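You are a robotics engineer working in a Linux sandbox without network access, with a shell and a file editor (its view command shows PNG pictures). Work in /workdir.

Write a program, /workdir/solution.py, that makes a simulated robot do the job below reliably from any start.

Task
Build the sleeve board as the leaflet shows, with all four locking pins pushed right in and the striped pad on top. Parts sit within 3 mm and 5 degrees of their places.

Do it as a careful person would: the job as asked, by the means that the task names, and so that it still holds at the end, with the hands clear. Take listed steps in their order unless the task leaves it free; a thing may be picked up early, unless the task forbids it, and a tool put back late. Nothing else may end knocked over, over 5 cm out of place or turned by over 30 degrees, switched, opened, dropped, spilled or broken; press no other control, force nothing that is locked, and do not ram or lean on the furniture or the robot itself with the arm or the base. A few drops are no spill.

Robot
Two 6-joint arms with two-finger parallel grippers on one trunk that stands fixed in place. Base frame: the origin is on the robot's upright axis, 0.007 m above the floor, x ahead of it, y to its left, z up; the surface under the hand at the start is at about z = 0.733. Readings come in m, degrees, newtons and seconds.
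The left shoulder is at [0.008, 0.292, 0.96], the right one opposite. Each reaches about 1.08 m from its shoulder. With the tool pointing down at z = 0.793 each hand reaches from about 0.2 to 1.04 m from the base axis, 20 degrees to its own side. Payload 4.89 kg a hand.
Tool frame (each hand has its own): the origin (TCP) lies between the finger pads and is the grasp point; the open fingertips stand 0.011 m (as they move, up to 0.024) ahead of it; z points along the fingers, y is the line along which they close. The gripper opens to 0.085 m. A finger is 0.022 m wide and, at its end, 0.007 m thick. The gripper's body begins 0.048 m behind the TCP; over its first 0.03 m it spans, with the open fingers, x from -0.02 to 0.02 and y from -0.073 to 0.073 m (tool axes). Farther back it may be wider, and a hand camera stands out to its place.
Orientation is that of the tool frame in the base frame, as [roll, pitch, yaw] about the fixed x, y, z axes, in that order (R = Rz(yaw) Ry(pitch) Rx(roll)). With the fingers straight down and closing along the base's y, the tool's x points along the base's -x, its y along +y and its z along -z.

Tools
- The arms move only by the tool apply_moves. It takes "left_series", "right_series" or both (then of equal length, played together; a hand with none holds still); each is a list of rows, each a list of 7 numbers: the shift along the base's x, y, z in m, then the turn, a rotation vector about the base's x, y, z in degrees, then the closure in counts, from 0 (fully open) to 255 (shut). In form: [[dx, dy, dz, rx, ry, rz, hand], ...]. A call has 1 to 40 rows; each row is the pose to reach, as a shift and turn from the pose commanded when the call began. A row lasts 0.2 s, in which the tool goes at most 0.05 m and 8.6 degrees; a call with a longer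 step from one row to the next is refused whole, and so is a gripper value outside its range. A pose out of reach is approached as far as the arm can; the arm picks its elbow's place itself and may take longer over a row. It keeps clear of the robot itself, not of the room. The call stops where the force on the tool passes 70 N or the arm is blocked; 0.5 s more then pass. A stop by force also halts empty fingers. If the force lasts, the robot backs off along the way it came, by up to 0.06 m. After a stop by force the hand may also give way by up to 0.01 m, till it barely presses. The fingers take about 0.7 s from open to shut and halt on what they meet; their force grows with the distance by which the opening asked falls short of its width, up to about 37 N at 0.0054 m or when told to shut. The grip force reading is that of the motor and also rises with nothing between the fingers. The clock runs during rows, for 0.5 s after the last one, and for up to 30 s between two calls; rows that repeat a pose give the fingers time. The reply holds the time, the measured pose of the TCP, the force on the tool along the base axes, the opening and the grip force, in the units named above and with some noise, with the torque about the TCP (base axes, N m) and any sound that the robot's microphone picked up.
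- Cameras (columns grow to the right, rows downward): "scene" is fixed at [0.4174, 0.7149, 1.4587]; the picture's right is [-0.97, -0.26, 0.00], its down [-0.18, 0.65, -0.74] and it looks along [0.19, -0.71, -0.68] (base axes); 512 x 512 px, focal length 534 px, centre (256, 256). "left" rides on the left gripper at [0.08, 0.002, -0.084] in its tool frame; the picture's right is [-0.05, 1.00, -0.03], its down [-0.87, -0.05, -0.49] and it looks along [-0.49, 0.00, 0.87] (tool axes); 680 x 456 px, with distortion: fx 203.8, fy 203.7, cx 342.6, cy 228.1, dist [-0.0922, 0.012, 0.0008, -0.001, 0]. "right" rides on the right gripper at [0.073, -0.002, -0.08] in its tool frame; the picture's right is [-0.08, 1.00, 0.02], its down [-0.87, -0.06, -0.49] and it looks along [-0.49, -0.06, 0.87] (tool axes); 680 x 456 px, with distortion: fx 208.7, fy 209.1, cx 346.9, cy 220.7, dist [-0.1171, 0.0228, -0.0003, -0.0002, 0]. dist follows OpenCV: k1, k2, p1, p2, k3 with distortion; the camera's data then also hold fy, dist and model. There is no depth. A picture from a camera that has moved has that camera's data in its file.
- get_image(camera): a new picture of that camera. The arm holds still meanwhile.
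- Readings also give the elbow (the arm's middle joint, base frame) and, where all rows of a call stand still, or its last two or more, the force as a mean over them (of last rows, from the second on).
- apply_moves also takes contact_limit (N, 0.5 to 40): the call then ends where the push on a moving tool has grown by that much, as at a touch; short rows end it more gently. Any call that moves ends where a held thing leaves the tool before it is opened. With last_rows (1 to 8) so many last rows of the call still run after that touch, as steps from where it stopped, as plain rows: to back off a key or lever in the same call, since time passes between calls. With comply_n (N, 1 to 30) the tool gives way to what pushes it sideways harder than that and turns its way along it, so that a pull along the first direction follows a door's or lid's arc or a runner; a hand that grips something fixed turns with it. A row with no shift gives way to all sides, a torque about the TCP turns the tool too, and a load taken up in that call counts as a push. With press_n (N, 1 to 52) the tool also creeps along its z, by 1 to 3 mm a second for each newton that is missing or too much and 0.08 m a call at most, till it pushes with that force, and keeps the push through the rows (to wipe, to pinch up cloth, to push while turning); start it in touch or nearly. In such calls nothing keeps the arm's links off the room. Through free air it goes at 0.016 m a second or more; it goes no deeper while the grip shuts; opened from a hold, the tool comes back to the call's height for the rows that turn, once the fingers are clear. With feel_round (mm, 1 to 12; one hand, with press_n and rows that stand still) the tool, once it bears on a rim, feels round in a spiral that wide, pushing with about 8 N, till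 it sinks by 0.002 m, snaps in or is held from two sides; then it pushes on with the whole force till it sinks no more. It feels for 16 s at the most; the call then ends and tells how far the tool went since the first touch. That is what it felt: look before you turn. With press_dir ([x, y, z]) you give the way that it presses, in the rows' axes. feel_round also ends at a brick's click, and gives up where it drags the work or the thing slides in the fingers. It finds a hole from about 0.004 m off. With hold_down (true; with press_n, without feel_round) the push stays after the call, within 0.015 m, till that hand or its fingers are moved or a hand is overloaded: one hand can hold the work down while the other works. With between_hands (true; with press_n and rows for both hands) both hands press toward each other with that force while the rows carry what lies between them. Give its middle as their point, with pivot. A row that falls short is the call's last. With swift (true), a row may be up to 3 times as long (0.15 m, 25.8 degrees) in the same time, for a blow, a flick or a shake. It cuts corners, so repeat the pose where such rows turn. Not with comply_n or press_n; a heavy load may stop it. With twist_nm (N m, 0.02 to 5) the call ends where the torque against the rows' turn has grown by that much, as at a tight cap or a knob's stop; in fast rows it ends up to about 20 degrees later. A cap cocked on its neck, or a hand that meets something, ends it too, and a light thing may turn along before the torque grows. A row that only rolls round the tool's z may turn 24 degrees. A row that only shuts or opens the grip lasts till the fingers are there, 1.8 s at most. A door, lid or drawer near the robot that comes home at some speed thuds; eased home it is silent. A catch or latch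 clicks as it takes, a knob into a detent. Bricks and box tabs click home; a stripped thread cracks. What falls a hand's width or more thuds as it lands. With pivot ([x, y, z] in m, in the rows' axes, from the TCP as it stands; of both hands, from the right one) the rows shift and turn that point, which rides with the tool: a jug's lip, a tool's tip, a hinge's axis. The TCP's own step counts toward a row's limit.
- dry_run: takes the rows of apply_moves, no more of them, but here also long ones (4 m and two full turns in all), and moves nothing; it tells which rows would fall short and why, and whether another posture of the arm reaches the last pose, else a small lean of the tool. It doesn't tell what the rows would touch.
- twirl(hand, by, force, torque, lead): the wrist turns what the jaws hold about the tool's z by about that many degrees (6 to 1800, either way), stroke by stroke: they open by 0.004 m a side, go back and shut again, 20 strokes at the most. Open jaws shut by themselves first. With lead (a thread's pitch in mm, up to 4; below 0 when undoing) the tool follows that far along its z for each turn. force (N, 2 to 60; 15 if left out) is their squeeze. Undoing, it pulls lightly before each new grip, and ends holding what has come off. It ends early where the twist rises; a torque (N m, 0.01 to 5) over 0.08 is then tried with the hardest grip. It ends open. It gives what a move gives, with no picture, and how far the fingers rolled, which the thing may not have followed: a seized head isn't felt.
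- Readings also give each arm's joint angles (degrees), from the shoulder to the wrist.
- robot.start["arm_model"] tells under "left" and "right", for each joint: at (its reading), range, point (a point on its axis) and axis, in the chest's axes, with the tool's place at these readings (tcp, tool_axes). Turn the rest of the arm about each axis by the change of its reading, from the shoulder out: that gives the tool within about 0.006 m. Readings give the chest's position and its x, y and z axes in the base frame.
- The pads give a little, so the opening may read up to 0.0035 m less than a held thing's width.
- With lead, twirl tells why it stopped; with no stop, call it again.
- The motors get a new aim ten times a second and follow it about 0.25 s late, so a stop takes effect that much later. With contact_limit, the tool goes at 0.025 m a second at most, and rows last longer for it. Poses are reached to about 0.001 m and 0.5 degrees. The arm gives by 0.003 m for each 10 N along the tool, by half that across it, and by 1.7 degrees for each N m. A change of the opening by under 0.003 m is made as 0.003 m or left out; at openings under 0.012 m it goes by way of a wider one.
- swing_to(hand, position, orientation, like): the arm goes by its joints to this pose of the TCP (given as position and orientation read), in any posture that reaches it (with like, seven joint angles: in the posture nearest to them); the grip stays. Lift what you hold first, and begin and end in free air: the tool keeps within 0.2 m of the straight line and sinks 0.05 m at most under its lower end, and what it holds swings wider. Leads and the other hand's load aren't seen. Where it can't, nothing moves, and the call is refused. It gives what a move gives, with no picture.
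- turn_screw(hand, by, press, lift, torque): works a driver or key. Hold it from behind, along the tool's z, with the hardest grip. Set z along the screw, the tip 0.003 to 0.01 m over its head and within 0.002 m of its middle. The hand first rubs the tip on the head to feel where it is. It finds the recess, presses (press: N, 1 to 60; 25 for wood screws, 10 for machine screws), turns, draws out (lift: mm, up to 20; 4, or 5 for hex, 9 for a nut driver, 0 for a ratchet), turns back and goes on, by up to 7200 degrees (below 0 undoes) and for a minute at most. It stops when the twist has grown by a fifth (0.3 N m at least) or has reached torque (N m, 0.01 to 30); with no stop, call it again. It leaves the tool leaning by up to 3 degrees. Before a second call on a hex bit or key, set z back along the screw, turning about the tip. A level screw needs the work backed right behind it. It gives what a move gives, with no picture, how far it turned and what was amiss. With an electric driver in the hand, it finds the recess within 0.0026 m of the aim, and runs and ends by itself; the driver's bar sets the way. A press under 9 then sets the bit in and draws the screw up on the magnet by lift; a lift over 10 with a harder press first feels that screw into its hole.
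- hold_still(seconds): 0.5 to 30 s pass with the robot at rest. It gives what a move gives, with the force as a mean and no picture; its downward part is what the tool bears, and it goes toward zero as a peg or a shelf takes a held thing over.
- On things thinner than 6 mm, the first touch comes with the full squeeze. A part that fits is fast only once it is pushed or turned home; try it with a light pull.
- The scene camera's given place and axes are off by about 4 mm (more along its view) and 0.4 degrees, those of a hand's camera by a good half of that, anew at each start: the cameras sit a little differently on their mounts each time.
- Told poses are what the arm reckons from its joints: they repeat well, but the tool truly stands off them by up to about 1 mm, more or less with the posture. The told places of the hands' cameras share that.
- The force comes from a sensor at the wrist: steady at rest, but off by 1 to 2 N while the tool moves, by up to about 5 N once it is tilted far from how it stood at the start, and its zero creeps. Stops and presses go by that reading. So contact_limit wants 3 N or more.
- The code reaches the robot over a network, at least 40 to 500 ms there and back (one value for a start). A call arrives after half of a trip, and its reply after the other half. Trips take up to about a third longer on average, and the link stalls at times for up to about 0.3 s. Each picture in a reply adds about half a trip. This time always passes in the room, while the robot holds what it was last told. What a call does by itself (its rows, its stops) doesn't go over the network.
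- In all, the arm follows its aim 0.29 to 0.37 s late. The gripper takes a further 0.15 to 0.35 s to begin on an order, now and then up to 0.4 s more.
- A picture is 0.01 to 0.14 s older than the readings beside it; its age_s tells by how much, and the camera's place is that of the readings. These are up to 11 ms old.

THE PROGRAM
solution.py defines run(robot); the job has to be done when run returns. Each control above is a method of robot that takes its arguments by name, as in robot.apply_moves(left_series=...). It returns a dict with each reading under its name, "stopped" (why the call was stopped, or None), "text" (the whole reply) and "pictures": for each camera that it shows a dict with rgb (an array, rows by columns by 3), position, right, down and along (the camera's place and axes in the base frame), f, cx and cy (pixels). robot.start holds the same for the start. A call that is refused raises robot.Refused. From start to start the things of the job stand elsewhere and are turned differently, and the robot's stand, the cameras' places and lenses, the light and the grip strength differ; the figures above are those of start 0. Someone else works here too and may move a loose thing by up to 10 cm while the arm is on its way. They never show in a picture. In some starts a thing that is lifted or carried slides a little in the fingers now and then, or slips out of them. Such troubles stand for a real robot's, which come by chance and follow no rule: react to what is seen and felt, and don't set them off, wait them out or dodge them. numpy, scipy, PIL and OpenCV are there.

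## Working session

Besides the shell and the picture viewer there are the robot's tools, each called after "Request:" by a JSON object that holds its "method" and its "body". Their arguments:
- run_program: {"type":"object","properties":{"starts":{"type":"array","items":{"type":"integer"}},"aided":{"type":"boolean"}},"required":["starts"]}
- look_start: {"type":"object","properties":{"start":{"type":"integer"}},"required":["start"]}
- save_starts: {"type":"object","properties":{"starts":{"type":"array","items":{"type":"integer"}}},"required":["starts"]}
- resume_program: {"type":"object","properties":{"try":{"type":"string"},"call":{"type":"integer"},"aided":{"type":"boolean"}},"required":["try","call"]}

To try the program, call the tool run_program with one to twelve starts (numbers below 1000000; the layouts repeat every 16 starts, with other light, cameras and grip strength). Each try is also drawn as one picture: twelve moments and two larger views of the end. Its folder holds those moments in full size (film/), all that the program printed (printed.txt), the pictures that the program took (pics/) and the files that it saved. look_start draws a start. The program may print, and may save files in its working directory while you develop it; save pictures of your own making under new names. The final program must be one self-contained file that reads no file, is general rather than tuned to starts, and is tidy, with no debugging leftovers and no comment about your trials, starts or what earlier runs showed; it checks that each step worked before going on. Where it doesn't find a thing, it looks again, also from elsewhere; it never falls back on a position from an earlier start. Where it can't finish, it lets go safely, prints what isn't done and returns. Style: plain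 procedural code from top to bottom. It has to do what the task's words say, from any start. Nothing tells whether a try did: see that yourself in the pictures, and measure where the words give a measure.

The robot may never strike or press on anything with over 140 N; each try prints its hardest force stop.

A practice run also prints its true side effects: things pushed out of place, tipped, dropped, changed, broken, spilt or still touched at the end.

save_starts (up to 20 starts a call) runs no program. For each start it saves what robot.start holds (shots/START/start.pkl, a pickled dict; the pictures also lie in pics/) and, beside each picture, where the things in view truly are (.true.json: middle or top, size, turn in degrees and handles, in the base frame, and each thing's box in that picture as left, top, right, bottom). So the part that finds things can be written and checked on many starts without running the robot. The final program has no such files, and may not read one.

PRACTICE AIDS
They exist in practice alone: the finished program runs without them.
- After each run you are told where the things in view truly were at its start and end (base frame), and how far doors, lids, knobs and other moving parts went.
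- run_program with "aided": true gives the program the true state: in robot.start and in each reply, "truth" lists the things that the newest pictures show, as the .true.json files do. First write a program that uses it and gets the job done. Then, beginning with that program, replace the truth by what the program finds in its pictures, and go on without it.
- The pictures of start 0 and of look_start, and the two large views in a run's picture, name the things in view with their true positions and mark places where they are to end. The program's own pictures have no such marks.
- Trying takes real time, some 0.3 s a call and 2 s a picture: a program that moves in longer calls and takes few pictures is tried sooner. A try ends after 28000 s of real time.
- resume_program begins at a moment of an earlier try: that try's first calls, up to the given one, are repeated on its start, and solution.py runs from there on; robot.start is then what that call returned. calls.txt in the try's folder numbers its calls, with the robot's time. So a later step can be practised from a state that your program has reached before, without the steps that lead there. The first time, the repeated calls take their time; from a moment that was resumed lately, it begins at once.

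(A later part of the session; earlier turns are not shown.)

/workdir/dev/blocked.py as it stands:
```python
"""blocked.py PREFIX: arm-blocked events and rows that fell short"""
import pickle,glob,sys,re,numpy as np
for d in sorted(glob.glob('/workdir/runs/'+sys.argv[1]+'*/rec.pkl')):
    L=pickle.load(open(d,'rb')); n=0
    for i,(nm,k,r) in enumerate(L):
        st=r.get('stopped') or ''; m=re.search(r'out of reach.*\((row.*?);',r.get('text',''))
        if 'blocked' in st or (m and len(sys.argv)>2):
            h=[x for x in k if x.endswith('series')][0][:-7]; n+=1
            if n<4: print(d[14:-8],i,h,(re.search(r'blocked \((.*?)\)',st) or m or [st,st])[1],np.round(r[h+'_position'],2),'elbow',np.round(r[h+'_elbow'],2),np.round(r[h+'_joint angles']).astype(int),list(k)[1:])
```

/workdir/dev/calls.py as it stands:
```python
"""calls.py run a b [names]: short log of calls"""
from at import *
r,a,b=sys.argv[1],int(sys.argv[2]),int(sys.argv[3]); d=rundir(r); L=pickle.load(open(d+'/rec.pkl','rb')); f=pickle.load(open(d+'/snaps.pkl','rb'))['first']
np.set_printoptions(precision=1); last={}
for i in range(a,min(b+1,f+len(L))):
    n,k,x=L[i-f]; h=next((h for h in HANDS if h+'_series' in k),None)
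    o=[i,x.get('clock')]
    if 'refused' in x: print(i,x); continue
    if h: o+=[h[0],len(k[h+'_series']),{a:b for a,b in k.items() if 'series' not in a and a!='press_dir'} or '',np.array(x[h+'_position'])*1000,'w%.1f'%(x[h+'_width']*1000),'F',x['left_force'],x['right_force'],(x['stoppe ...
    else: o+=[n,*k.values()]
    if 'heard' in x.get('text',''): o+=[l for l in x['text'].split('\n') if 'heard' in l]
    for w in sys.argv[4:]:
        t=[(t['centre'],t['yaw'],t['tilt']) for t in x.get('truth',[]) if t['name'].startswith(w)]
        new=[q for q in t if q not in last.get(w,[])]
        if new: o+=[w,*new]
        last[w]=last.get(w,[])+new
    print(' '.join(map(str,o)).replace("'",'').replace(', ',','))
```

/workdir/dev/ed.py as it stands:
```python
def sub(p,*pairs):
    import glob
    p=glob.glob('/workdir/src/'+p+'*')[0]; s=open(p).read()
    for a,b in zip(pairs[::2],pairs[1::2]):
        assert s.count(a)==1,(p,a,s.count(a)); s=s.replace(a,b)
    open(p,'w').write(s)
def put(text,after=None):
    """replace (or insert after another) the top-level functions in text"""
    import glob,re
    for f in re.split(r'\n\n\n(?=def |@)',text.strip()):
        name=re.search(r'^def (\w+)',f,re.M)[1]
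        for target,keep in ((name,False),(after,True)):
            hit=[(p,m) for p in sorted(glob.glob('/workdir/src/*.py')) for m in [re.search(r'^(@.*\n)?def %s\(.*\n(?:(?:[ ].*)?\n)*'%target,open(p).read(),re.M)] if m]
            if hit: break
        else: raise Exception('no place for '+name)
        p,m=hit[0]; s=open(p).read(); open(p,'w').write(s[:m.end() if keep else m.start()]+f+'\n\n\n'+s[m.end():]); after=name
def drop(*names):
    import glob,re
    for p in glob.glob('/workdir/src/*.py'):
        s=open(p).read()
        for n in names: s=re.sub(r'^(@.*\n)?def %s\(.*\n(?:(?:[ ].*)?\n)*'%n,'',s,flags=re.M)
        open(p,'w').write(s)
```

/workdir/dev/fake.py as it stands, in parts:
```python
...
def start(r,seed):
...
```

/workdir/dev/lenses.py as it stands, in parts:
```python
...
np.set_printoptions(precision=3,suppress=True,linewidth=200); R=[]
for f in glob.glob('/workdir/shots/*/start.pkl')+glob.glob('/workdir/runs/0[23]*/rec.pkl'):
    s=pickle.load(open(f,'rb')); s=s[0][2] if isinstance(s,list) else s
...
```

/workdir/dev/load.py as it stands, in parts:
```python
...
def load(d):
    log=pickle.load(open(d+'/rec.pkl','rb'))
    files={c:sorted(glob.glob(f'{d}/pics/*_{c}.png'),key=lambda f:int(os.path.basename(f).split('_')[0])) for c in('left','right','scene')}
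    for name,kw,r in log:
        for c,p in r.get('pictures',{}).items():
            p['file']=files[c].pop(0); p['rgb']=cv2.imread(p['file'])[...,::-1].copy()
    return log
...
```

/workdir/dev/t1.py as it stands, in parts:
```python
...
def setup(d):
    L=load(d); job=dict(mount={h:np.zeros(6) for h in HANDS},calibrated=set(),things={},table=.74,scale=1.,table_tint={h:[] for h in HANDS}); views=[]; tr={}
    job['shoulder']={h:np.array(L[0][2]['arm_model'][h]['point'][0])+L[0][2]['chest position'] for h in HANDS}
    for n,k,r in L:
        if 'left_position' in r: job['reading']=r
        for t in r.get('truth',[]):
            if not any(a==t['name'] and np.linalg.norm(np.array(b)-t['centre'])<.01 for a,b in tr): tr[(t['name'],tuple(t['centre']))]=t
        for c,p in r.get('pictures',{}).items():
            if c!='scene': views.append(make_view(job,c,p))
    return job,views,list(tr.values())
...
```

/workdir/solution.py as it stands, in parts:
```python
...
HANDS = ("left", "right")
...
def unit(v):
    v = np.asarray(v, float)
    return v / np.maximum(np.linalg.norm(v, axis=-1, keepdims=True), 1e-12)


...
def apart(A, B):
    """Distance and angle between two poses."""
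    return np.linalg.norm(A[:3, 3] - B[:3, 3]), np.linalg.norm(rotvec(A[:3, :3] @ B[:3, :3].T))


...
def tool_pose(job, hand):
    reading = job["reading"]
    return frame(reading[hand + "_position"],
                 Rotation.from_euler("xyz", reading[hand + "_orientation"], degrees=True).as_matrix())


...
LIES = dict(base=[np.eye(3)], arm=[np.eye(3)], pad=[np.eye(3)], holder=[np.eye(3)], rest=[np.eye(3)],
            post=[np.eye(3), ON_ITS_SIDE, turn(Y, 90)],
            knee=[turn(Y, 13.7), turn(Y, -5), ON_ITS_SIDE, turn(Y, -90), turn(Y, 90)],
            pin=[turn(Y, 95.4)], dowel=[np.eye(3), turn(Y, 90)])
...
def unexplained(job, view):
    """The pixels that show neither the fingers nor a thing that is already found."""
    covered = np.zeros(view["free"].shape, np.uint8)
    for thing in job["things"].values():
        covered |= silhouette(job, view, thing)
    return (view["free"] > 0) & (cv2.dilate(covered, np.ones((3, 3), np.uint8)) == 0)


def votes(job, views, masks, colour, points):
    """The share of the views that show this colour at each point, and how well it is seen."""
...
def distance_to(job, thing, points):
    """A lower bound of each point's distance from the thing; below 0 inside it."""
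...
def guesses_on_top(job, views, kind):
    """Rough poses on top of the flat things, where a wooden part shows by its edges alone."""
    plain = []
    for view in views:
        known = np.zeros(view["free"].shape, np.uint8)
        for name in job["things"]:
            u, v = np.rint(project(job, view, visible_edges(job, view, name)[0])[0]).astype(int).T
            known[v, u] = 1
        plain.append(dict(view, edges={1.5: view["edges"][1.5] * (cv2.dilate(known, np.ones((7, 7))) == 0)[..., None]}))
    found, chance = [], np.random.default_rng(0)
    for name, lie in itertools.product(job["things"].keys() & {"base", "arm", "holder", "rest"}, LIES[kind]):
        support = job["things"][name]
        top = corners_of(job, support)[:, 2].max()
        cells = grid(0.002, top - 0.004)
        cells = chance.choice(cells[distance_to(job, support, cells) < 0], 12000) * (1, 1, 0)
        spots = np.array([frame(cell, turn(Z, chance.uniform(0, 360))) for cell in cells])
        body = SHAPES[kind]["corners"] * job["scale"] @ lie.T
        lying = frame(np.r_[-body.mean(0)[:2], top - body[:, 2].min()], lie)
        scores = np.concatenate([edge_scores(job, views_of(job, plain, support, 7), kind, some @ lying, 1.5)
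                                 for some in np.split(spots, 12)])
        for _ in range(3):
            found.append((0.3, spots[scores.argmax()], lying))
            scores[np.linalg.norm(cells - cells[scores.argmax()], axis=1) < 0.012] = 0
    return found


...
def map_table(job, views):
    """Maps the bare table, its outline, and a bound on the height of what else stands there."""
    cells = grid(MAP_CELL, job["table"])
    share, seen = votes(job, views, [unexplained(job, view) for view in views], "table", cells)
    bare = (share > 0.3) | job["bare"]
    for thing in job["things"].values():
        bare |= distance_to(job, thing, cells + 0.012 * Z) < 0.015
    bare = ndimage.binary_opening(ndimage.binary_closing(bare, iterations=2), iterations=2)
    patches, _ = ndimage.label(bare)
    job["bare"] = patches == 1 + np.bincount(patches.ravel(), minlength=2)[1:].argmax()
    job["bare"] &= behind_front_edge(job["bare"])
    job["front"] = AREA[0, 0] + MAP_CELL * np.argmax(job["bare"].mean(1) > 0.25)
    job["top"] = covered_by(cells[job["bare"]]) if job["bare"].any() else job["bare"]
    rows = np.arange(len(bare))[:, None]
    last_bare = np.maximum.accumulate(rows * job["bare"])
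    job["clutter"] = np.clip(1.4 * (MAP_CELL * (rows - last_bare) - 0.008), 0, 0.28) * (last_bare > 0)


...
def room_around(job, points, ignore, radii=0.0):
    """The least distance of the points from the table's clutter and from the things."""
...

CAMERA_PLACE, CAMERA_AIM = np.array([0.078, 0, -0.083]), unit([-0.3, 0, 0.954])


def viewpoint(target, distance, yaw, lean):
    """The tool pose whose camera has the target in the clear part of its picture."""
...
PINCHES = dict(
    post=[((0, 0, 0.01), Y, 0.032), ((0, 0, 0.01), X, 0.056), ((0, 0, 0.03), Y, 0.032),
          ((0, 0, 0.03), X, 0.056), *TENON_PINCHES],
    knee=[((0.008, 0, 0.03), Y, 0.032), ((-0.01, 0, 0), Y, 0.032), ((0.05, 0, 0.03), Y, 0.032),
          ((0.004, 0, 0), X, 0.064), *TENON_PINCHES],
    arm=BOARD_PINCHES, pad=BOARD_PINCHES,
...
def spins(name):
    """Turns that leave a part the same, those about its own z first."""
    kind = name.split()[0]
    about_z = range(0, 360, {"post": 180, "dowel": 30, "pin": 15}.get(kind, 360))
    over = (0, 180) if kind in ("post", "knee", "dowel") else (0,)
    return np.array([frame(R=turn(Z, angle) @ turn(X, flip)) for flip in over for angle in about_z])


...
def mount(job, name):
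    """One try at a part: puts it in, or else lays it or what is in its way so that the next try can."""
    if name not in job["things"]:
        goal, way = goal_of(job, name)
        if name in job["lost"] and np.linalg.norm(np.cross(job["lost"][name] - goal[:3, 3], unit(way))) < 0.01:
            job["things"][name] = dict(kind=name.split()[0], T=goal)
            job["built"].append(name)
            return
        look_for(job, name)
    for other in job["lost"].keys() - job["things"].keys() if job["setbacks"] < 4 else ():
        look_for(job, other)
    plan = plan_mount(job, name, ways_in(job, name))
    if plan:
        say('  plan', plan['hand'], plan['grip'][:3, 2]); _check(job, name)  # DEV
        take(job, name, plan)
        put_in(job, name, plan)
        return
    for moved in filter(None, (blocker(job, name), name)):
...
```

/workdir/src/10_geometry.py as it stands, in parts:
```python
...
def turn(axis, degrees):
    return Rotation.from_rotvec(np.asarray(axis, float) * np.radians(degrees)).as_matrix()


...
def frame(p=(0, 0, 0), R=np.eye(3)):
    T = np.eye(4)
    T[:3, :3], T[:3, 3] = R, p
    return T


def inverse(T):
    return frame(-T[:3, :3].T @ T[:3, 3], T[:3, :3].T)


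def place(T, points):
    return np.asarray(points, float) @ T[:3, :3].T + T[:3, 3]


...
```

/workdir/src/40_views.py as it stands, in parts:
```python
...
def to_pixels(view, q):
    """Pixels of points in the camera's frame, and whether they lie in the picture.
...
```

Request:
{"method": "run_program", "body": {"starts": [3007,3015,3035,3029], "aided": true}}

```text
start 3007: the program ran to its end; ended at 913 s after 323 calls; force stops 0; side effects: none; picture: runs/039_start3007/film.png
truly, at the start (base frame, m): base board middle [0.637, -0.029, 0.749], turned -105.0 degrees; straight post middle [0.87, 0.257, 0.8], turned -106.0 degrees; knee post middle [0.812, 0.398, 0.794], turned -12.0 degrees; arm board middle [0.835, -0.076, 0.747], turned -95.0 degrees; locking pin middle [0.687, -0.364, 0.754], turned -91.0 degrees; locking pin middle [0.685, -0.415, 0.754], turned -91.0 degrees; locking pin middle [0.684, -0.465, 0.754], turned -91.0 degrees; locking pin middle [0.683, -0.516, 0.754], turned -91.0 degrees; dowel middle [0.614, -0.265, 0.75], turned 93.0 degrees; dowel middle [0.827, -0.351, 0.75], turned 150.0 degrees; striped pad middle [0.733, -0.082, 0.747], turned -102.0 degrees; pin rest middle [0.686, -0.44, 0.747], turned -91.0 degrees; post holder middle [0.717, 0.288, 0.75], turned -98.0 degrees
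truly, at the end (base frame, m): base board middle [0.638, -0.03, 0.749], turned -105.0 degrees; straight post middle [0.675, 0.113, 0.803], turned 75.0 degrees; knee post middle [0.643, -0.006, 0.803], turned -105.0 degrees; arm board middle [0.637, -0.029, 0.857], turned -105.0 degrees; locking pin middle [0.667, 0.115, 0.857], turned -105.0 degrees; locking pin middle [0.629, 0.035, 0.75], turned -105.0 degrees; locking pin middle [0.646, 0.031, 0.856], turned -104.0 degrees; locking pin middle [0.65, 0.119, 0.751], turned -105.0 degrees; striped pad middle [0.636, -0.03, 0.877], turned -105.0 degrees
post doesn't lie in the fingers as it should
knee slipped out of the fingers
the sleeve board is built
real 967 s, cpu 203 s

start 3015: the program ran to its end; ended at 806 s after 293 calls; force stops 0; side effects: none; picture: runs/039_start3015/film.png
truly, at the start (base frame, m): base board middle [0.619, 0.041, 0.76], turned -81.0 degrees; straight post middle [0.796, 0.296, 0.814], turned 55.0 degrees; knee post middle [0.473, 0.349, 0.808], turned 100.0 degrees; arm board middle [0.842, 0.019, 0.758], turned 90.0 degrees; locking pin middle [0.729, -0.236, 0.766], turned -97.0 degrees; locking pin middle [0.723, -0.29, 0.766], turned -97.0 degrees; locking pin middle [0.716, -0.343, 0.766], turned -97.0 degrees; locking pin middle [0.71, -0.397, 0.766], turned -97.0 degrees; dowel middle [0.587, -0.225, 0.762], turned -50.0 degrees; dowel middle [0.51, -0.282, 0.762], turned 135.0 degrees; striped pad middle [0.748, 0.033, 0.758], turned 94.0 degrees; pin rest middle [0.721, -0.317, 0.758], turned -97.0 degrees; post holder middle [0.615, 0.417, 0.761], turned -81.0 degrees; sleeve board leaflet middle [0.988, -0.005, 0.873], turned -88.0 degrees
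truly, at the end (base frame, m): base board middle [0.62, 0.042, 0.76], turned -81.0 degrees; straight post middle [0.596, 0.196, 0.818], turned -81.0 degrees; knee post middle [0.616, 0.068, 0.818], turned -81.0 degrees; arm board middle [0.62, 0.042, 0.875], turned -81.0 degrees; locking pin middle [0.583, 0.101, 0.761], turned -81.0 degrees; locking pin middle [0.602, 0.104, 0.875], turned -81.0 degrees; locking pin middle [0.586, 0.195, 0.874], turned -81.0 degrees; locking pin middle [0.569, 0.192, 0.762], turned -81.0 degrees; striped pad middle [0.619, 0.043, 0.896], turned -81.0 degrees; post holder middle [0.615, 0.417, 0.761], turned -81.0 degrees
knee doesn't lie in the fingers as it should
the sleeve board is built
real 920 s, cpu 202 s

start 3035: the program ran to its end; ended at 727 s after 278 calls; force stops 0; side effects: none; picture: runs/039_start3035/film.png
truly, at the start (base frame, m): base board middle [0.541, -0.083, 0.755], turned -97.0 degrees; straight post middle [0.549, 0.28, 0.806], turned -48.0 degrees; knee post middle [0.772, 0.331, 0.809], turned -64.0 degrees; arm board middle [0.672, -0.12, 0.754], turned -114.0 degrees; locking pin middle [0.502, -0.334, 0.761], turned -98.0 degrees; locking pin middle [0.495, -0.384, 0.761], turned -98.0 degrees; locking pin middle [0.489, -0.434, 0.761], turned -98.0 degrees; locking pin middle [0.482, -0.483, 0.761], turned -98.0 degrees; dowel middle [0.644, -0.382, 0.757], turned 164.0 degrees; dowel middle [0.685, -0.367, 0.757], turned -47.0 degrees; striped pad middle [0.77, -0.137, 0.754], turned -110.0 degrees; pin rest middle [0.493, -0.409, 0.754], turned -98.0 degrees; post holder middle [0.822, 0.235, 0.756], turned -56.0 degrees
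truly, at the end (base frame, m): base board middle [0.542, -0.083, 0.755], turned -97.0 degrees; straight post middle [0.558, 0.061, 0.809], turned -97.0 degrees; knee post middle [0.544, -0.059, 0.809], turned -97.0 degrees; arm board middle [0.541, -0.083, 0.862], turned -97.0 degrees; locking pin middle [0.523, -0.02, 0.756], turned -97.0 degrees; locking pin middle [0.533, 0.064, 0.757], turned -97.0 degrees; locking pin middle [0.541, -0.023, 0.861], turned -96.0 degrees; locking pin middle [0.549, 0.062, 0.861], turned -97.0 degrees; striped pad middle [0.54, -0.083, 0.882], turned -97.0 degrees; pin rest middle [0.494, -0.408, 0.754], turned -97.0 degrees
dowel 2 slipped out of the fingers
the sleeve board is built
real 817 s, cpu 162 s

start 3029: the program ran to its end; ended at 873 s after 292 calls; force stops 0; side effects: none; picture: runs/039_start3029/film.png
truly, at the start (base frame, m): base board middle [0.407, 0.06, 0.749], turned -92.0 degrees; straight post middle [0.335, 0.337, 0.797], turned 104.0 degrees; knee post middle [0.584, 0.325, 0.753], turned 58.0 degrees; arm board middle [0.528, 0.076, 0.748], turned -89.0 degrees; locking pin middle [0.49, -0.24, 0.754], turned -43.0 degrees; locking pin middle [0.525, -0.272, 0.754], turned -43.0 degrees; locking pin middle [0.56, -0.304, 0.754], turned -43.0 degrees; locking pin middle [0.596, -0.337, 0.754], turned -43.0 degrees; dowel middle [0.326, -0.224, 0.75], turned -9.0 degrees; dowel middle [0.297, 0.027, 0.75], turned 27.0 degrees; striped pad middle [0.616, 0.045, 0.748], turned -84.0 degrees; pin rest middle [0.543, -0.287, 0.748], turned -43.0 degrees; sleeve board leaflet middle [0.805, 0.114, 0.874], turned -88.0 degrees; post holder middle [0.48, 0.444, 0.75], turned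 -106.0 degrees; tape measure middle [0.905, -0.414, 0.774], turned -72.0 degrees
truly, at the end (base frame, m): base board middle [0.408, 0.061, 0.749], turned -92.0 degrees; straight post middle [0.414, 0.2, 0.801], turned 87.0 degrees; knee post middle [0.409, 0.085, 0.801], turned -93.0 degrees; arm board middle [0.408, 0.062, 0.851], turned -93.0 degrees; locking pin middle [0.39, 0.201, 0.751], turned -93.0 degrees; locking pin middle [0.406, 0.2, 0.851], turned -93.0 degrees; locking pin middle [0.403, 0.12, 0.85], turned 88.0 degrees; locking pin middle [0.387, 0.12, 0.751], turned -92.0 degrees; striped pad middle [0.407, 0.063, 0.87], turned -93.0 degrees; post holder middle [0.48, 0.444, 0.75], turned -106.0 degrees; pin rest middle [0.544, -0.288, 0.748], turned -43.0 degrees
pin 4 slipped out of the fingers
the sleeve board is built
real 917 s, cpu 163 s
```

```bash
cd /workdir; cd dev; export OPENBLAS_NUM_THREADS=1; python3 blocked.py 039; for s in 3007 3015; do grep -n -B8 -A12 "SETB" ../runs/039_start$s/trace.txt | cut -c1-200 | head -60; echo; done
```

```text
1-41 0.7367 1.014 {'left': array([ 0.4, -1.4,  1.3, -0.8,  4.2,  2.2]), 'right': array([ 3.5,  0.3,  0.5,  0.4,  0.7, -0.4])} missing set()
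2-41 >> mount post
3-41   plan left [-0.  0. -1.]
4-43    refit post 1 [np.float64(0.63), np.float64(0.55)] [-1.1 -0.2 -0. ] [ 0.  -0.   0.6]
5-46    width 0.03243 0.0323 [-0.4 -0.5  0.4]
6-52    held post 2 [] [0. 0. 0.] [0. 0. 0.]
7:52 SETBACK post doesn't lie in the fingers as it should
8-58 >> mount post
9-64    refit base 3 [np.float64(0.96)] [-0.9 -0.8  0. ] [-0.  0. -0.]
10-64    found post 3 [860.1 190.4 799.6] [-0.  -0.  57.3]
11-64   plan left [-0.  0. -1.]
12-66    refit post 1 [np.float64(0.67), np.float64(0.62)] [-0.9  0.1 -0. ] [-0.  -0.   0.4]
13-69    width 0.03243 0.0323 [-0.2 -0.4  0.2]
14-75    held post 2 [73.7 76.8 69.9] [ 0.6 -0.1 -4.8] [-0.2  0.1  0.2]
15-75    refit base 2 [np.float64(0.98)] [ 0.8  0.6 -0. ] [ 0. -0.  0.]
16-76    at [ 0.  -0.3 24.2] F [ 0.3  0.3 -0.9] ['contact_limit'] 
17-77    at [-0.1 -0.3 -0.1] F [ 0.1 -0.8  0.8] ['contact_limit'] the force on the tool changed by as much
18-79    mount post -> None
19-79 >> secure post
20-81    refit base 2 [np.float64(0.93)] [ 0.1  0.1 -0. ] [-0.  0. -0.]
21-81    out post [79.9 -0.3 69.9 -0.3 63.3 -0.3]
22-81    secure post -> None
23-81 >> mount knee
24-81   plan left [-0.  0. -1.]
25-84    refit knee 1 [np.float64(0.82), np.float64(0.75)] [ 0.8 -0.4  0.2] [ 0.  -0.  -0.2]
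26-87    width 0.03243 0.0323 [ 0.4 -0.6  1.1]
27:89 SETBACK knee slipped out of the fingers
28-89 >> mount knee
29-95    refit base 3 [np.float64(0.96)] [ 1.  -0.4 -0. ] [-0.   0.  -0.1]
30-95    found knee 3 [764.5 451.4 753. ] [-0.  57.3 -0. ]
31-95   move knee left [ 0.  -0.9 -0.5] [854.1 207.8 802.3]
32-97    refit knee 1 [np.float64(0.75), np.float64(0.7)] [ 0.1 -0.   0.3] [ 0.  -0.1  0. ]
33-100    width 0.04054 0.0405 [-0.5  0.   1.8]
34-105    held knee 2 [83.6 80.8 73.7] [ 0.1 -0.4 -0.3] [ 0.   0.1 -0.2]
35-109    mount knee -> None
36-109 >> mount knee
37-109   plan left [ 0.  0. -1.]
38-111    refit knee 1 [np.float64(0.77), np.float64(0.72)] [0.1 0.2 0. ] [ 0.   0.  -0.2]
39-114    width 0.03243 0.0323 [ 0.  -0.9 -0.3]

12-57    refit base 2 [np.float64(0.87)] [ 0.2 -0.2 -0. ] [-0.   0.  -0.1]
13-57    out post [74.1  0.5 64.1  0.5 62.2  0.3]
14-57    secure post -> None
15-57 >> mount knee
16-57   plan left [ 0. -0. -1.]
17-59    refit knee 1 [np.float64(0.75), np.float64(0.71)] [-0.1  0.1 -0. ] [ 0.1 -0.  -0.5]
18-62    width 0.03442 0.0343 [0.1 0.4 1.1]
19-69    held knee 2 [] [0. 0. 0.] [0. 0. 0.]
20:69 SETBACK knee doesn't lie in the fingers as it should
21-74 >> mount knee
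22-81    refit base 3 [np.float64(0.87)] [-0.   0.2  0. ] [-0. -0. -0.]
23-81    refreshed dowel 2 [0. 0. 0.] [0. 0. 0.]
24-81    found knee 3 [ 519.8 -119.5  817.4] [-13.6   0.   55.7]
25-81   plan left [-0. -0. -1.]
26-84    refit knee 1 [np.float64(0.8), np.float64(0.75)] [-0.4  0.5 -0.1] [ 0. -0. -0.]
27-87    width 0.03442 0.0343 [-0.1  0.5  0.8]
28-93    held knee 2 [87.  84.  76.3] [-0.3  0.2  0.8] [ 0.  -0.4  0.1]
29-93    refit base 2 [np.float64(0.95)] [-0.8 -0.5  0. ] [-0.  -0.  -0.1]
30-94    at [-0.8  0.3 25.7] F [ 0.4  0.2 -2.3] ['contact_limit'] 
31-95    at [-0.2  0.2  1.4] F [ 0.2 -0.1 -1.3] ['contact_limit'] the force on the tool changed by as much
32-96    at [0.2 0.1 1.3] F [-0.   0.  -1.3] ['contact_limit'] the force on the tool changed by as much
```

```bash
cd /workdir/dev; export OPENBLAS_NUM_THREADS=1; cat harness.py; python3 calls.py 039_start3007 43 58 "straight post"; python3 calls.py 039_start3015 59 74 "knee post"
```

```text
# ---- dev harness (not part of the final program)
import pickle as _pickle, time as _time, zlib as _zlib, base64 as _b64
np.set_printoptions(precision=1, suppress=True, linewidth=200)
class _Rec:
    def __init__(s, robot):
        s._r = robot; s.start = robot.start; s.Refused = robot.Refused; s.log = [('start', {}, s._strip(robot.start))]; s.truth = robot.start.get('truth')
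    def _strip(s, r):
        r = dict(r); r['pictures'] = {k: {a: b for a, b in v.items() if a != 'rgb'} for k, v in r.get('pictures', {}).items()}; return r
    def __getattr__(s, name):
        def call(**kw):
            try:
                r = getattr(s._r, name)(**kw)
            except s._r.Refused as e:
                s.log.append((name, kw, {'refused': str(e)})); print('REFUSED', name, e); raise
            s.log.append((name, kw, s._strip(r))); s.truth = r.get('truth', s.truth)
            return r
        return call
_SNAPS = {}; _LINES = []
def say(*a):
    _LINES.append('%d ' % (_FIRST + len(REC.log) - 1) + ' '.join('%.4g' % x if isinstance(x, float) else str(x) for x in a))
def diff(A, B):
    D = inverse(A) @ B
    return '%s %s' % (D[:3, 3] * 1000, rotvec(D[:3, :3]))
def _snap(job, tag):
    _SNAPS[_FIRST + len(REC.log) - 1] = (tag, _zlib.compress(_pickle.dumps({k: v for k, v in job.items() if k not in ('robot', 'reading')})))
def _trace(fname, snap=False):
    inner = globals().get(fname)
    if not inner: return
    def outer(job, *a, **k):
        short = [x for x in a if isinstance(x, (str, int))]
        if snap: _snap(job, (fname, *short)); say('>>', fname, *short)
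        r = inner(job, *a, **k)
        say('  ', fname, *short, '->', r if isinstance(r, (bool, np.bool_, str, float, type(None))) else type(r).__name__)
        return r
    globals()[fname] = outer
exec(_TRACES)
_run = run
def run(robot):
    global REC
    REC = rec = _Rec(robot); t0 = _time.time(); c0 = _time.process_time()
    try:
        if _STATE:
            job = _pickle.loads(_zlib.decompress(_b64.b64decode(_STATE))); job.update(robot=rec, reading=rec.start)
            globals().get('resume', build)(job)
        else:
            _run(rec)
    finally:
        _pickle.dump(rec.log, open('rec.pkl', 'wb')); _pickle.dump(dict(first=_FIRST, snaps=_SNAPS, cases=_CASES), open('snaps.pkl', 'wb'))
        open('trace.txt', 'w').write('\n'.join(_LINES) + '\n')
        print('real %.0f s, cpu %.0f s' % (_time.time() - t0, _time.process_time() - c0))
_KIND = {'base': 'base board', 'arm': 'arm board', 'pad': 'striped pad', 'post': 'straight post', 'knee': 'knee post', 'pin': 'locking pin', 'dowel': 'dowel', 'holder': 'post holder', 'rest': 'pin rest'}
def _check(job, *names):
    out = []
    for n in names:
        th = job['things'][n]; c = SHAPES[th['kind']]['corners']; mid = (c.min(0) + c.max(0)) / 2 - Z * .0015 * (n == 'base'); m = place(th['T'], mid * job['scale'])
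        ts = [t for t in REC.truth or () if t['name'] == _KIND[th['kind']]]
        if ts:
            t = min(ts, key=lambda t: np.linalg.norm(m - t['centre'])); e = (m - t['centre']) * 1000
            if abs(e).max() > 1.6: out += [n, e, t['yaw'], t['tilt']]
    if out: say('   ERR', *out)
43 None get_image left straight post ([0.87,0.257,0.8],-106.0,0)
44 137.0 l 3  [869.7 258.3 867.3] w54.3 F [-0.5,-0.1,0.4] [-0.8,-1.1,-1.5] 
45 139.3 l 4 {contact_limit: 8} [870.1 258.1 837.6] w54.3 F [-0.2,-0.4,0.6] [-1.0,-1.3,-1.4] 
46 141.7 l 1  [870.1 258.1 837.8] w32.3 F [-0.4,-0.5,0.4] [-0.9,-1.4,-1.5] 
47 143.9 l 4 {contact_limit: 8} [869.8 258.2 867.1] w32.3 F [-0.4,-0.3,-1.5] [-1.1,-1.3,-1.3]  straight post ([0.87,0.257,0.81],-106.0,0)
48 153.2 l 40  [674.9 113.1 881.2] w32.3 F [-0.6,-0.2,-0.9] [-0.8,-1.0,-1.3]  straight post ([0.676,0.113,0.824],76.0,0)
49 154.3 l 1  [674.8 113.2 881.2] w32.3 F [-0.6,0.3,-0.7] [-1.0,-1.4,-1.6] 
50 157.2 r 10  [564.7  73.4 939.9] w85.1 F [-0.3,0.2,-0.6] [-2.4,-2.1,-1.9] 
51 None get_image right
52 None get_image left
53 163.3 r 14  [ 429.9 -419.7 1126.7] w85.1 F [-0.8,-0.5,-0.9] [-0.6,0.4,-0.4] 
54 172.6 l 40  [860.3 190.4 875.6] w32.3 F [-0.2,0.0,-0.9] [-0.3,0.6,-0.8]  straight post ([0.861,0.189,0.818],-105.0,0)
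55 173.7 l 1  [860.3 190.4 875.6] w32.3 F [-0.2,-0.2,-1.2] [-0.8,0.4,-0.4]  straight post ([0.86,0.189,0.818],-105.0,0)
56 176.8 l 40 {contact_limit: 4} [860.2 190.3 857. ] w32.3 F [0.1,-0.2,0.4] [-0.2,0.5,-0.3] stopped in row 12 (lef straight post ([0.86,0.189,0.8],-105.0,0)
57 178.3 l 1  [860.2 190.3 857. ] w46.4 F [-0.2,-0.4,0.0] [-0.6,0.5,-0.7]  straight post ([0.861,0.189,0.8],-105.0,0)
58 180.0 l 4  [859.7 190.2 902.1] w46.4 F [-0.1,0.0,-0.7] [-0.3,0.7,-0.6] 
59 None get_image left knee post ([0.473,0.349,0.808],100.0,13)
60 167.2 l 3  [476.4 336.  883.9] w55.9 F [0.3,0.3,0.7] [-0.7,2.5,0.0] 
61 169.4 l 4 {contact_limit: 8} [477.3 329.6 854.2] w56.4 F [0.2,0.0,1.0] [-1.0,2.6,-0.2] 
62 171.1 l 1  [477.3 329.7 854.3] w34.3 F [0.1,0.4,1.1] [-0.8,2.5,0.0] 
63 173.2 l 4 {contact_limit: 8} [477.  329.  884.9] w34.3 F [0.4,0.1,-1.8] [-0.7,2.4,-0.2]  knee post ([0.474,0.348,0.819],100.0,13)
64 177.0 r 15  [ 429.5 -420.1 1138. ] w85.2 F [0.4,0.0,-1.8] [0.4,0.6,-0.8]  knee post ([0.474,0.347,0.819],100.0,13)
65 186.4 l 40  [ 604.9  106.7 1049.5] w34.3 F [0.2,-0.1,-2.8] [0.7,0.0,-0.4]  knee post ([0.614,0.076,0.984],-72.0,3)
66 188.9 l 9  [610.8  97.  899.9] w34.3 F [0.3,0.0,-2.4] [0.5,0.2,-0.5]  knee post ([0.615,0.065,0.835],-81.0,2)
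67 194.0 r 20  [505.9  26.1 956. ] w85.2 F [0.1,-0.2,-2.4] [-0.8,1.9,-0.1] 
68 None get_image right
69 None get_image left
70 201.4 r 20  [ 430.2 -419.7 1138.2] w85.2 F [-0.1,-0.3,-2.8] [0.3,0.4,-0.7] 
71 210.6 l 40  [ 519.8 -137.7  892.8] w34.3 F [0.4,0.0,-2.0] [0.1,0.5,-0.5]  knee post ([0.52,-0.121,0.822],90.0,16)
72 212.9 l 40 {contact_limit: 4} [ 520.2 -137.1  881. ] w34.3 F [0.1,0.1,-0.7] [0.1,0.4,-0.7] stopped in row 9 (left knee post ([0.52,-0.12,0.81],90.0,16)
73 214.3 l 1  [ 519.9 -137.5  881.2] w48.4 F [0.3,0.0,0.6] [0.2,0.5,-0.8]  knee post ([0.519,-0.119,0.808],90.0,13)
74 215.8 l 4  [ 519.9 -126.9  924.3] w48.4 F [0.4,-0.2,0.3] [0.0,0.3,-0.8] 
```

```bash
cd /workdir; python3 - <<'E'
import json,glob,cv2,numpy as np
out=[]
for f in glob.glob('shots/*/pics/*.true.json'):
    d=json.load(open(f)); ts=d if isinstance(d,list) else d.get('things',d)
    for t in ts:
        if 'leaflet' in t['name']:
            b=[v for k,v in t.items() if 'box' in k][0]
            out.append(((b[2]-b[0])*(b[3]-b[1]),f,b))
out.sort(reverse=True); print(len(out)); print(out[:6])
E
ls runs/039_start3015/pics | head -5; ls runs/039_start3015 runs/039_start3015/film
```

```text
57
[(330624, 'shots/3002/pics/000_right.true.json', [371, 187, 1109, 635]), (179068, 'shots/101/pics/000_right.true.json', [418, 251, 921, 607]), (170240, 'shots/3025/pics/000_left.true.json', [-182, 207, 350, 527]), (124758, 'shots/3002/pics/000_left.true.json', [-152, 204, 326, 465]), (119408, 'shots/3029/pics/000_left.true.json', [-10, 243, 429, 515]), (115479, 'shots/17/pics/000_right.true.json', [419, 224, 842, 497])]
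000_left.json
000_left.png
000_right.json
000_right.png
000_scene.json
runs/039_start3015:
calls.txt
film
film.png
finds.pkl
pics
printed.txt
rec.pkl
snaps.pkl
solution.py
trace.txt

runs/039_start3015/film:
00_0s.png
01_23s.png
02_70s.png
03_95s.png
04_153s.png
05_201s.png
06_287s.png
07_358s.png
08_443s.png
09_519s.png
10_656s.png
11_806s.png
```

```bash
cd /workdir/dev; export OPENBLAS_NUM_THREADS=1; cat load.py | head -20; python3 - <<'E'
import pickle
L=pickle.load(open('../runs/039_start3015/rec.pkl','rb'))
for i,x in enumerate(L[:30]):
    for t in x[2].get('truth',[]):
        if 'leaflet' in t['name'] and x[0]=='get_image': print(i,x[1],t); break
    else: continue
    break
E
```

```text
import pickle, glob, cv2, numpy as np, os
def load(d):
    log=pickle.load(open(d+'/rec.pkl','rb'))
    files={c:sorted(glob.glob(f'{d}/pics/*_{c}.png'),key=lambda f:int(os.path.basename(f).split('_')[0])) for c in('left','right','scene')}
    for name,kw,r in log:
        for c,p in r.get('pictures',{}).items():
            p['file']=files[c].pop(0); p['rgb']=cv2.imread(p['file'])[...,::-1].copy()
    return log
def source():
    return ''.join(open(f).read() for f in sorted(glob.glob('/workdir/src/*.py')))
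1 {'camera': 'left'} {'name': 'sleeve board leaflet', 'centre': [0.988, -0.005, 0.873], 'size': [0.398, 0.183, 0.252], 'yaw': -88.0, 'tilt': 0, 'foot_top_z': [0.748, 0.999]}
```

```bash
cd /workdir/dev; export OPENBLAS_NUM_THREADS=1; cat > leaflets.py <<'E'
from t1 import *
ims=[]
for d in sorted(glob.glob('/workdir/runs/'+sys.argv[1])):
    if not os.path.exists(d+'/rec.pkl'): continue
    L=load(d); ts=[t for x in L for t in x[2].get('truth',[]) if 'leaflet' in t['name']]
    if not ts: continue
    t=ts[0]; T=frame(t['centre'],turn(Z,t['yaw'])); w,dd,h=t['size']
    if T[0,1]<0: T=T@frame(R=turn(Z,180))
    u,v=np.meshgrid(np.linspace(-.5,.5,480),np.linspace(.5,-.5,300)); P=place(T,np.dstack([u*w,-dd/2+(v+.5)*dd/2,v*h])); best=(0,None)
    for x in L:
        for c,p in x[2].get('pictures',{}).items():
            if c=='scene': continue
            C=frame(p['position'],np.array([p['right'],p['down'],p['along']]).T); px,ins=to_pixels(dict(lens=p),place(inverse(C),P[::20,::20]))
            ins&=px[...,1]<300
            a=abs(np.cross(np.gradient(px,axis=0),np.gradient(px,axis=1))); s=(np.sqrt(a)*ins).sum()*ins.mean()**3
            if s>best[0]: best=(s,p,C)
    _,p,C=best; px,_=to_pixels(dict(lens=p),place(inverse(C),P)); im=cv2.remap(p['rgb'][...,::-1].copy(),px.astype(np.float32),None,cv2.INTER_CUBIC)
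    cv2.putText(im,d.split('start')[1],(380,20),0,.6,(0,0,255),2); ims.append(im)
ims=ims[:9]; ims+=[0*ims[0]]*(-len(ims)%3)
cv2.imwrite('/tmp/leaf.png',np.vstack([np.hstack(ims[i:i+3]) for i in range(0,len(ims),3)]))
E
python3 leaflets.py '03[89]*' 2>&1 | grep -v Deprec | tail -3
```

```text
  a=abs(np.cross(np.gradient(px,axis=0),np.gradient(px,axis=1))); s=(np.sqrt(a)*ins).sum()*ins.mean()**3
```

View /tmp/leaf.png

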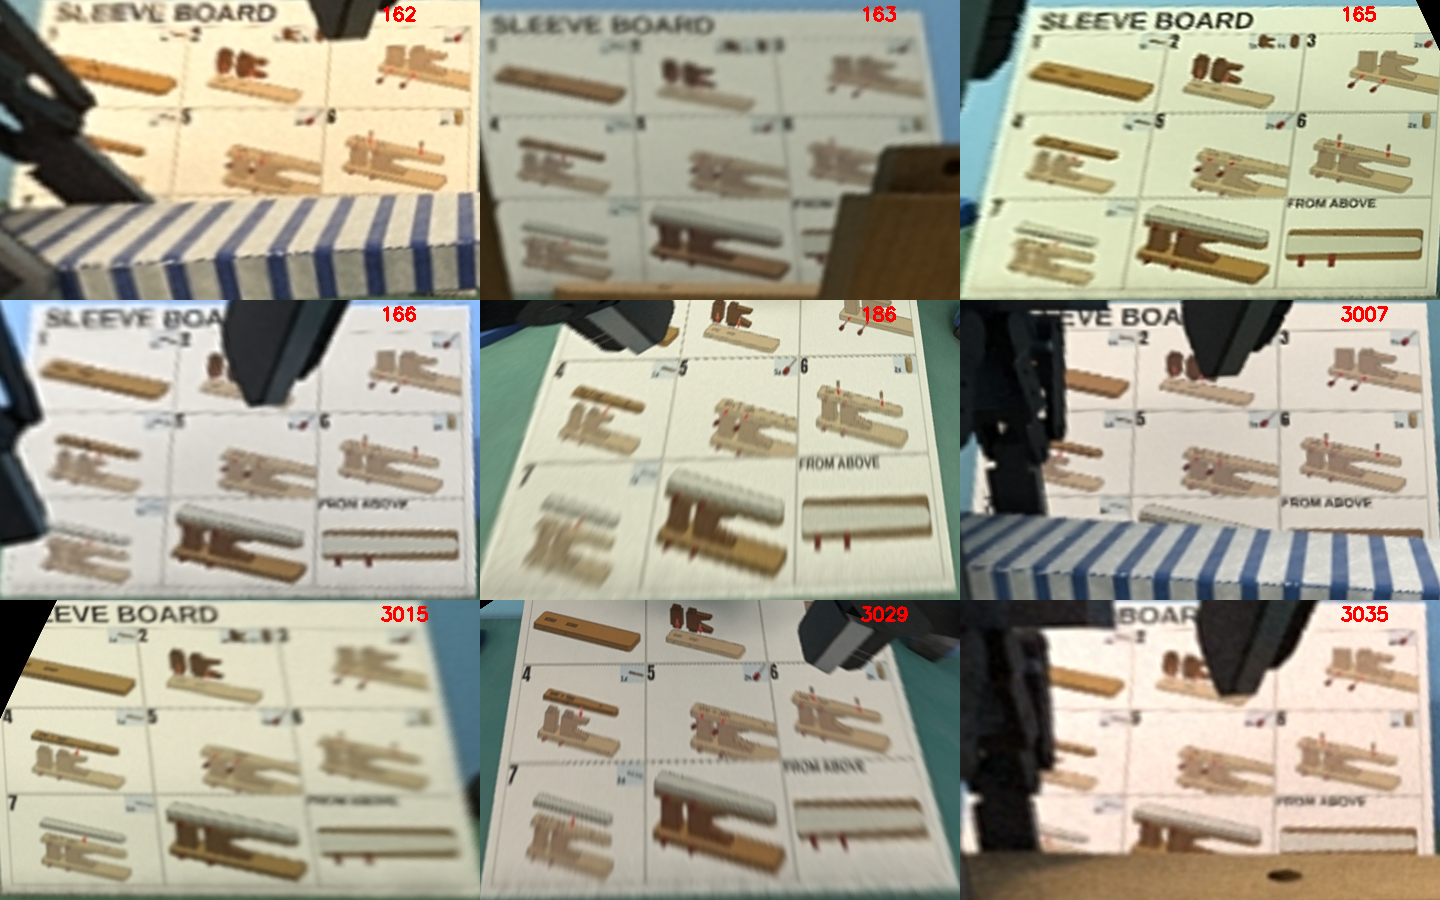

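```bash
cd /workdir; cat dev/make.py; python3 dev/make.py final; wc solution.py; python3 -m pyflakes solution.py 2>&1 | head; awk 'length>120 {print FNR": "$0}' solution.py; python3 - <<'E'
import re,ast
s=open('/workdir/solution.py').read(); t=ast.parse(s)
names=[n.name for n in t.body if isinstance(n,(ast.FunctionDef,ast.ClassDef))]+[x.id for n in t.body if isinstance(n,ast.Assign) for tt in n.targets for x in ast.walk(tt) if isinstance(x,ast.Name)]+['copy','functools','ndimage','cdist']
print([n for n in names if len(re.findall(r'\b%s\b'%n,s))<2])
for f in ast.walk(t):
    if isinstance(f,ast.FunctionDef):
        st={x.id for x in ast.walk(f) if isinstance(x,ast.Name) and isinstance(x.ctx,ast.Store)}|{a.arg for a in f.args.args}; ld={x.id for x in ast.walk(f) if isinstance(x,ast.Name) and isinstance(x.ctx,ast.Load)}
        if st-ld-{'_'}: print(f.name,st-ld)
E
```

```text
"""make.py [final] | [extra.py ...] [run call]  -> solution.py"""
import sys,glob,pickle,base64
a=sys.argv[1:]
src=''.join(open(f).read() for f in sorted(glob.glob('/workdir/src/*.py')))
if a==['final']: open('/workdir/solution.py','w').write(''.join(l for l in src.splitlines(True) if not l.rstrip().endswith('# DEV')).rstrip()+'\n'); sys.exit()
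while a and a[0].endswith('.py'): src+=open('/workdir/dev/'+a.pop(0)).read()
first,state=0,''
if a:
    d=sorted(glob.glob('/workdir/runs/'+a[0]+'*'))[-1]; first=int(a[1]); tag,blob=pickle.load(open(d+'/snaps.pkl','rb'))['snaps'][first]; state=base64.b64encode(blob).decode(); print(d,tag)
src+=f'\n_FIRST={first}\n_STATE={state!r}\n_TRACES={open("/workdir/dev/traces.py").read()!r}\n'+open('/workdir/dev/harness.py').read()
compile(src,'s','exec'); open('/workdir/solution.py','w').write(src)
  2141  13128 104001 solution.py
python3.13: No module named pyflakes
394:     return {blur: np.rint(40 * blur * cv2.GaussianBlur(doubled, (0, 0), blur)).astype(np.int8) for blur in (0.7, 1.5, 3)}
818:     return any(distance_to(job, other, core)[0] < 0 or (name in job["built"] and distance_to(job, other, edges).min() < -0.004)
1135:     """A clear way to the goal, or to where a straight last step leads to it; the fingers go from one width to the other."""
1277:     return room_around(job, line, ignore, np.minimum(0.15 * distances, 0.012)) > 0 and (cdist(line, points) - radii).min() > 0.01
1310:     for ahead, aside, yaw in ((0.12, 0.10, -10), (0.34, 0.13, -35), (0.36, 0.42, 20), (0.16, 0.42, -50), (0.04, 0.3, 0)):
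1648:     for (point, closing, width), angle, spin in itertools.product(PINCHES[thing["kind"]], range(0, 360, 15), spins(name)):
1938:         hand = min(HANDS, key=lambda hand: np.linalg.norm(tool_pose(job, hand)[:3, 3] - spot) + job["hindered"].count(hand))
['run']
map_table {'seen', '_'}
```

```bash
cd /workdir/dev; python3 - <<'E'
from ed import *
sub('40','''    return {blur: np.rint(40 * blur * cv2.GaussianBlur(doubled, (0, 0), blur)).astype(np.int8) for blur in (0.7, 1.5, 3)}
''','''    return {blur: np.rint(40 * blur * cv2.GaussianBlur(doubled, (0, 0), blur)).astype(np.int8)
            for blur in (0.7, 1.5, 3)}
''')
sub('50','''    return any(distance_to(job, other, core)[0] < 0 or (name in job["built"] and distance_to(job, other, edges).min() < -0.004)
''','''    return any(distance_to(job, other, core)[0] < 0
               or (name in job["built"] and distance_to(job, other, edges).min() < -0.004)
''',
'''    share, seen = votes(job, views, [unexplained(job, view) for view in views], "table", cells)
''','''    share, _ = votes(job, views, [unexplained(job, view) for view in views], "table", cells)
''',
'''itertools.product(job["things"].keys() & {"base", "arm", "holder", "rest"}, LIES[kind]):''',
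'''itertools.product(sorted(job["things"].keys() & {"base", "arm", "holder", "rest"}), LIES[kind]):''')
sub('60','''    """A clear way to the goal, or to where a straight last step leads to it; the fingers go from one width to the other."""
''','''    """A clear way to the goal, or to where a straight last step leads to it.

    On the way, the fingers go from the first of the widths to the second."""
''')
sub('70','''    return room_around(job, line, ignore, np.minimum(0.15 * distances, 0.012)) > 0 and (cdist(line, points) - radii).min() > 0.01
''','''    return (room_around(job, line, ignore, np.minimum(0.15 * distances, 0.012)) > 0
            and (cdist(line, points) - radii).min() > 0.01)
''',
'''    for ahead, aside, yaw in ((0.12, 0.10, -10), (0.34, 0.13, -35), (0.36, 0.42, 20), (0.16, 0.42, -50), (0.04, 0.3, 0)):
''','''    for ahead, aside, yaw in SWEEP:
''',
'''unit([-0.3, 0, 0.954])
''','''unit([-0.3, 0, 0.954])
# Where a hand looks down from: behind the table's front edge, out to its own side, and its turn.
SWEEP = ((0.12, 0.10, -10), (0.34, 0.13, -35), (0.36, 0.42, 20), (0.16, 0.42, -50), (0.04, 0.30, 0))
''')
sub('80','''    for (point, closing, width), angle, spin in itertools.product(PINCHES[thing["kind"]], range(0, 360, 15), spins(name)):
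''','''    angles = range(0, 360, 15)
    for (point, closing, width), angle, spin in itertools.product(PINCHES[thing["kind"]], angles, spins(name)):
''')
sub('85','''        hand = min(HANDS, key=lambda hand: np.linalg.norm(tool_pose(job, hand)[:3, 3] - spot) + job["hindered"].count(hand))
''','''        hand = min(HANDS, key=lambda hand: apart(tool_pose(job, hand), frame(spot))[0] + job["hindered"].count(hand))
''',
'''    for other in job["lost"].keys() - job["things"].keys() if''','''    for other in sorted(job["lost"].keys() - job["things"].keys()) if''')
E
cd ..; python3 dev/make.py final; awk 'length>120 {print FNR": "$0}' solution.py; grep -n -i -E "trial|debug|earlier|say\(|_check|truth|REC\b" solution.py; python3 dev/make.py; cd dev; python3 - <<'E'
import pickle,glob
R=[]
for f in glob.glob('/workdir/shots/*/start.pkl'):
    s=pickle.load(open(f,'rb')); n=int(f.split('/')[-2])
    R.append((min(s['pictures'][h]['f'] for h in ('left','right')),n,n%16))
print(sorted(R)[:12])
E
```

```text
[(163.7, 3001, 9), (164.3, 1, 1), (170.4, 20, 4), (172.7, 3014, 6), (173.4, 8, 8), (175.2, 3022, 14), (175.8, 10, 10), (176.8, 19, 3), (178.6, 3018, 10), (179.2, 101, 5), (179.8, 41, 9), (179.9, 5, 5)]
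```

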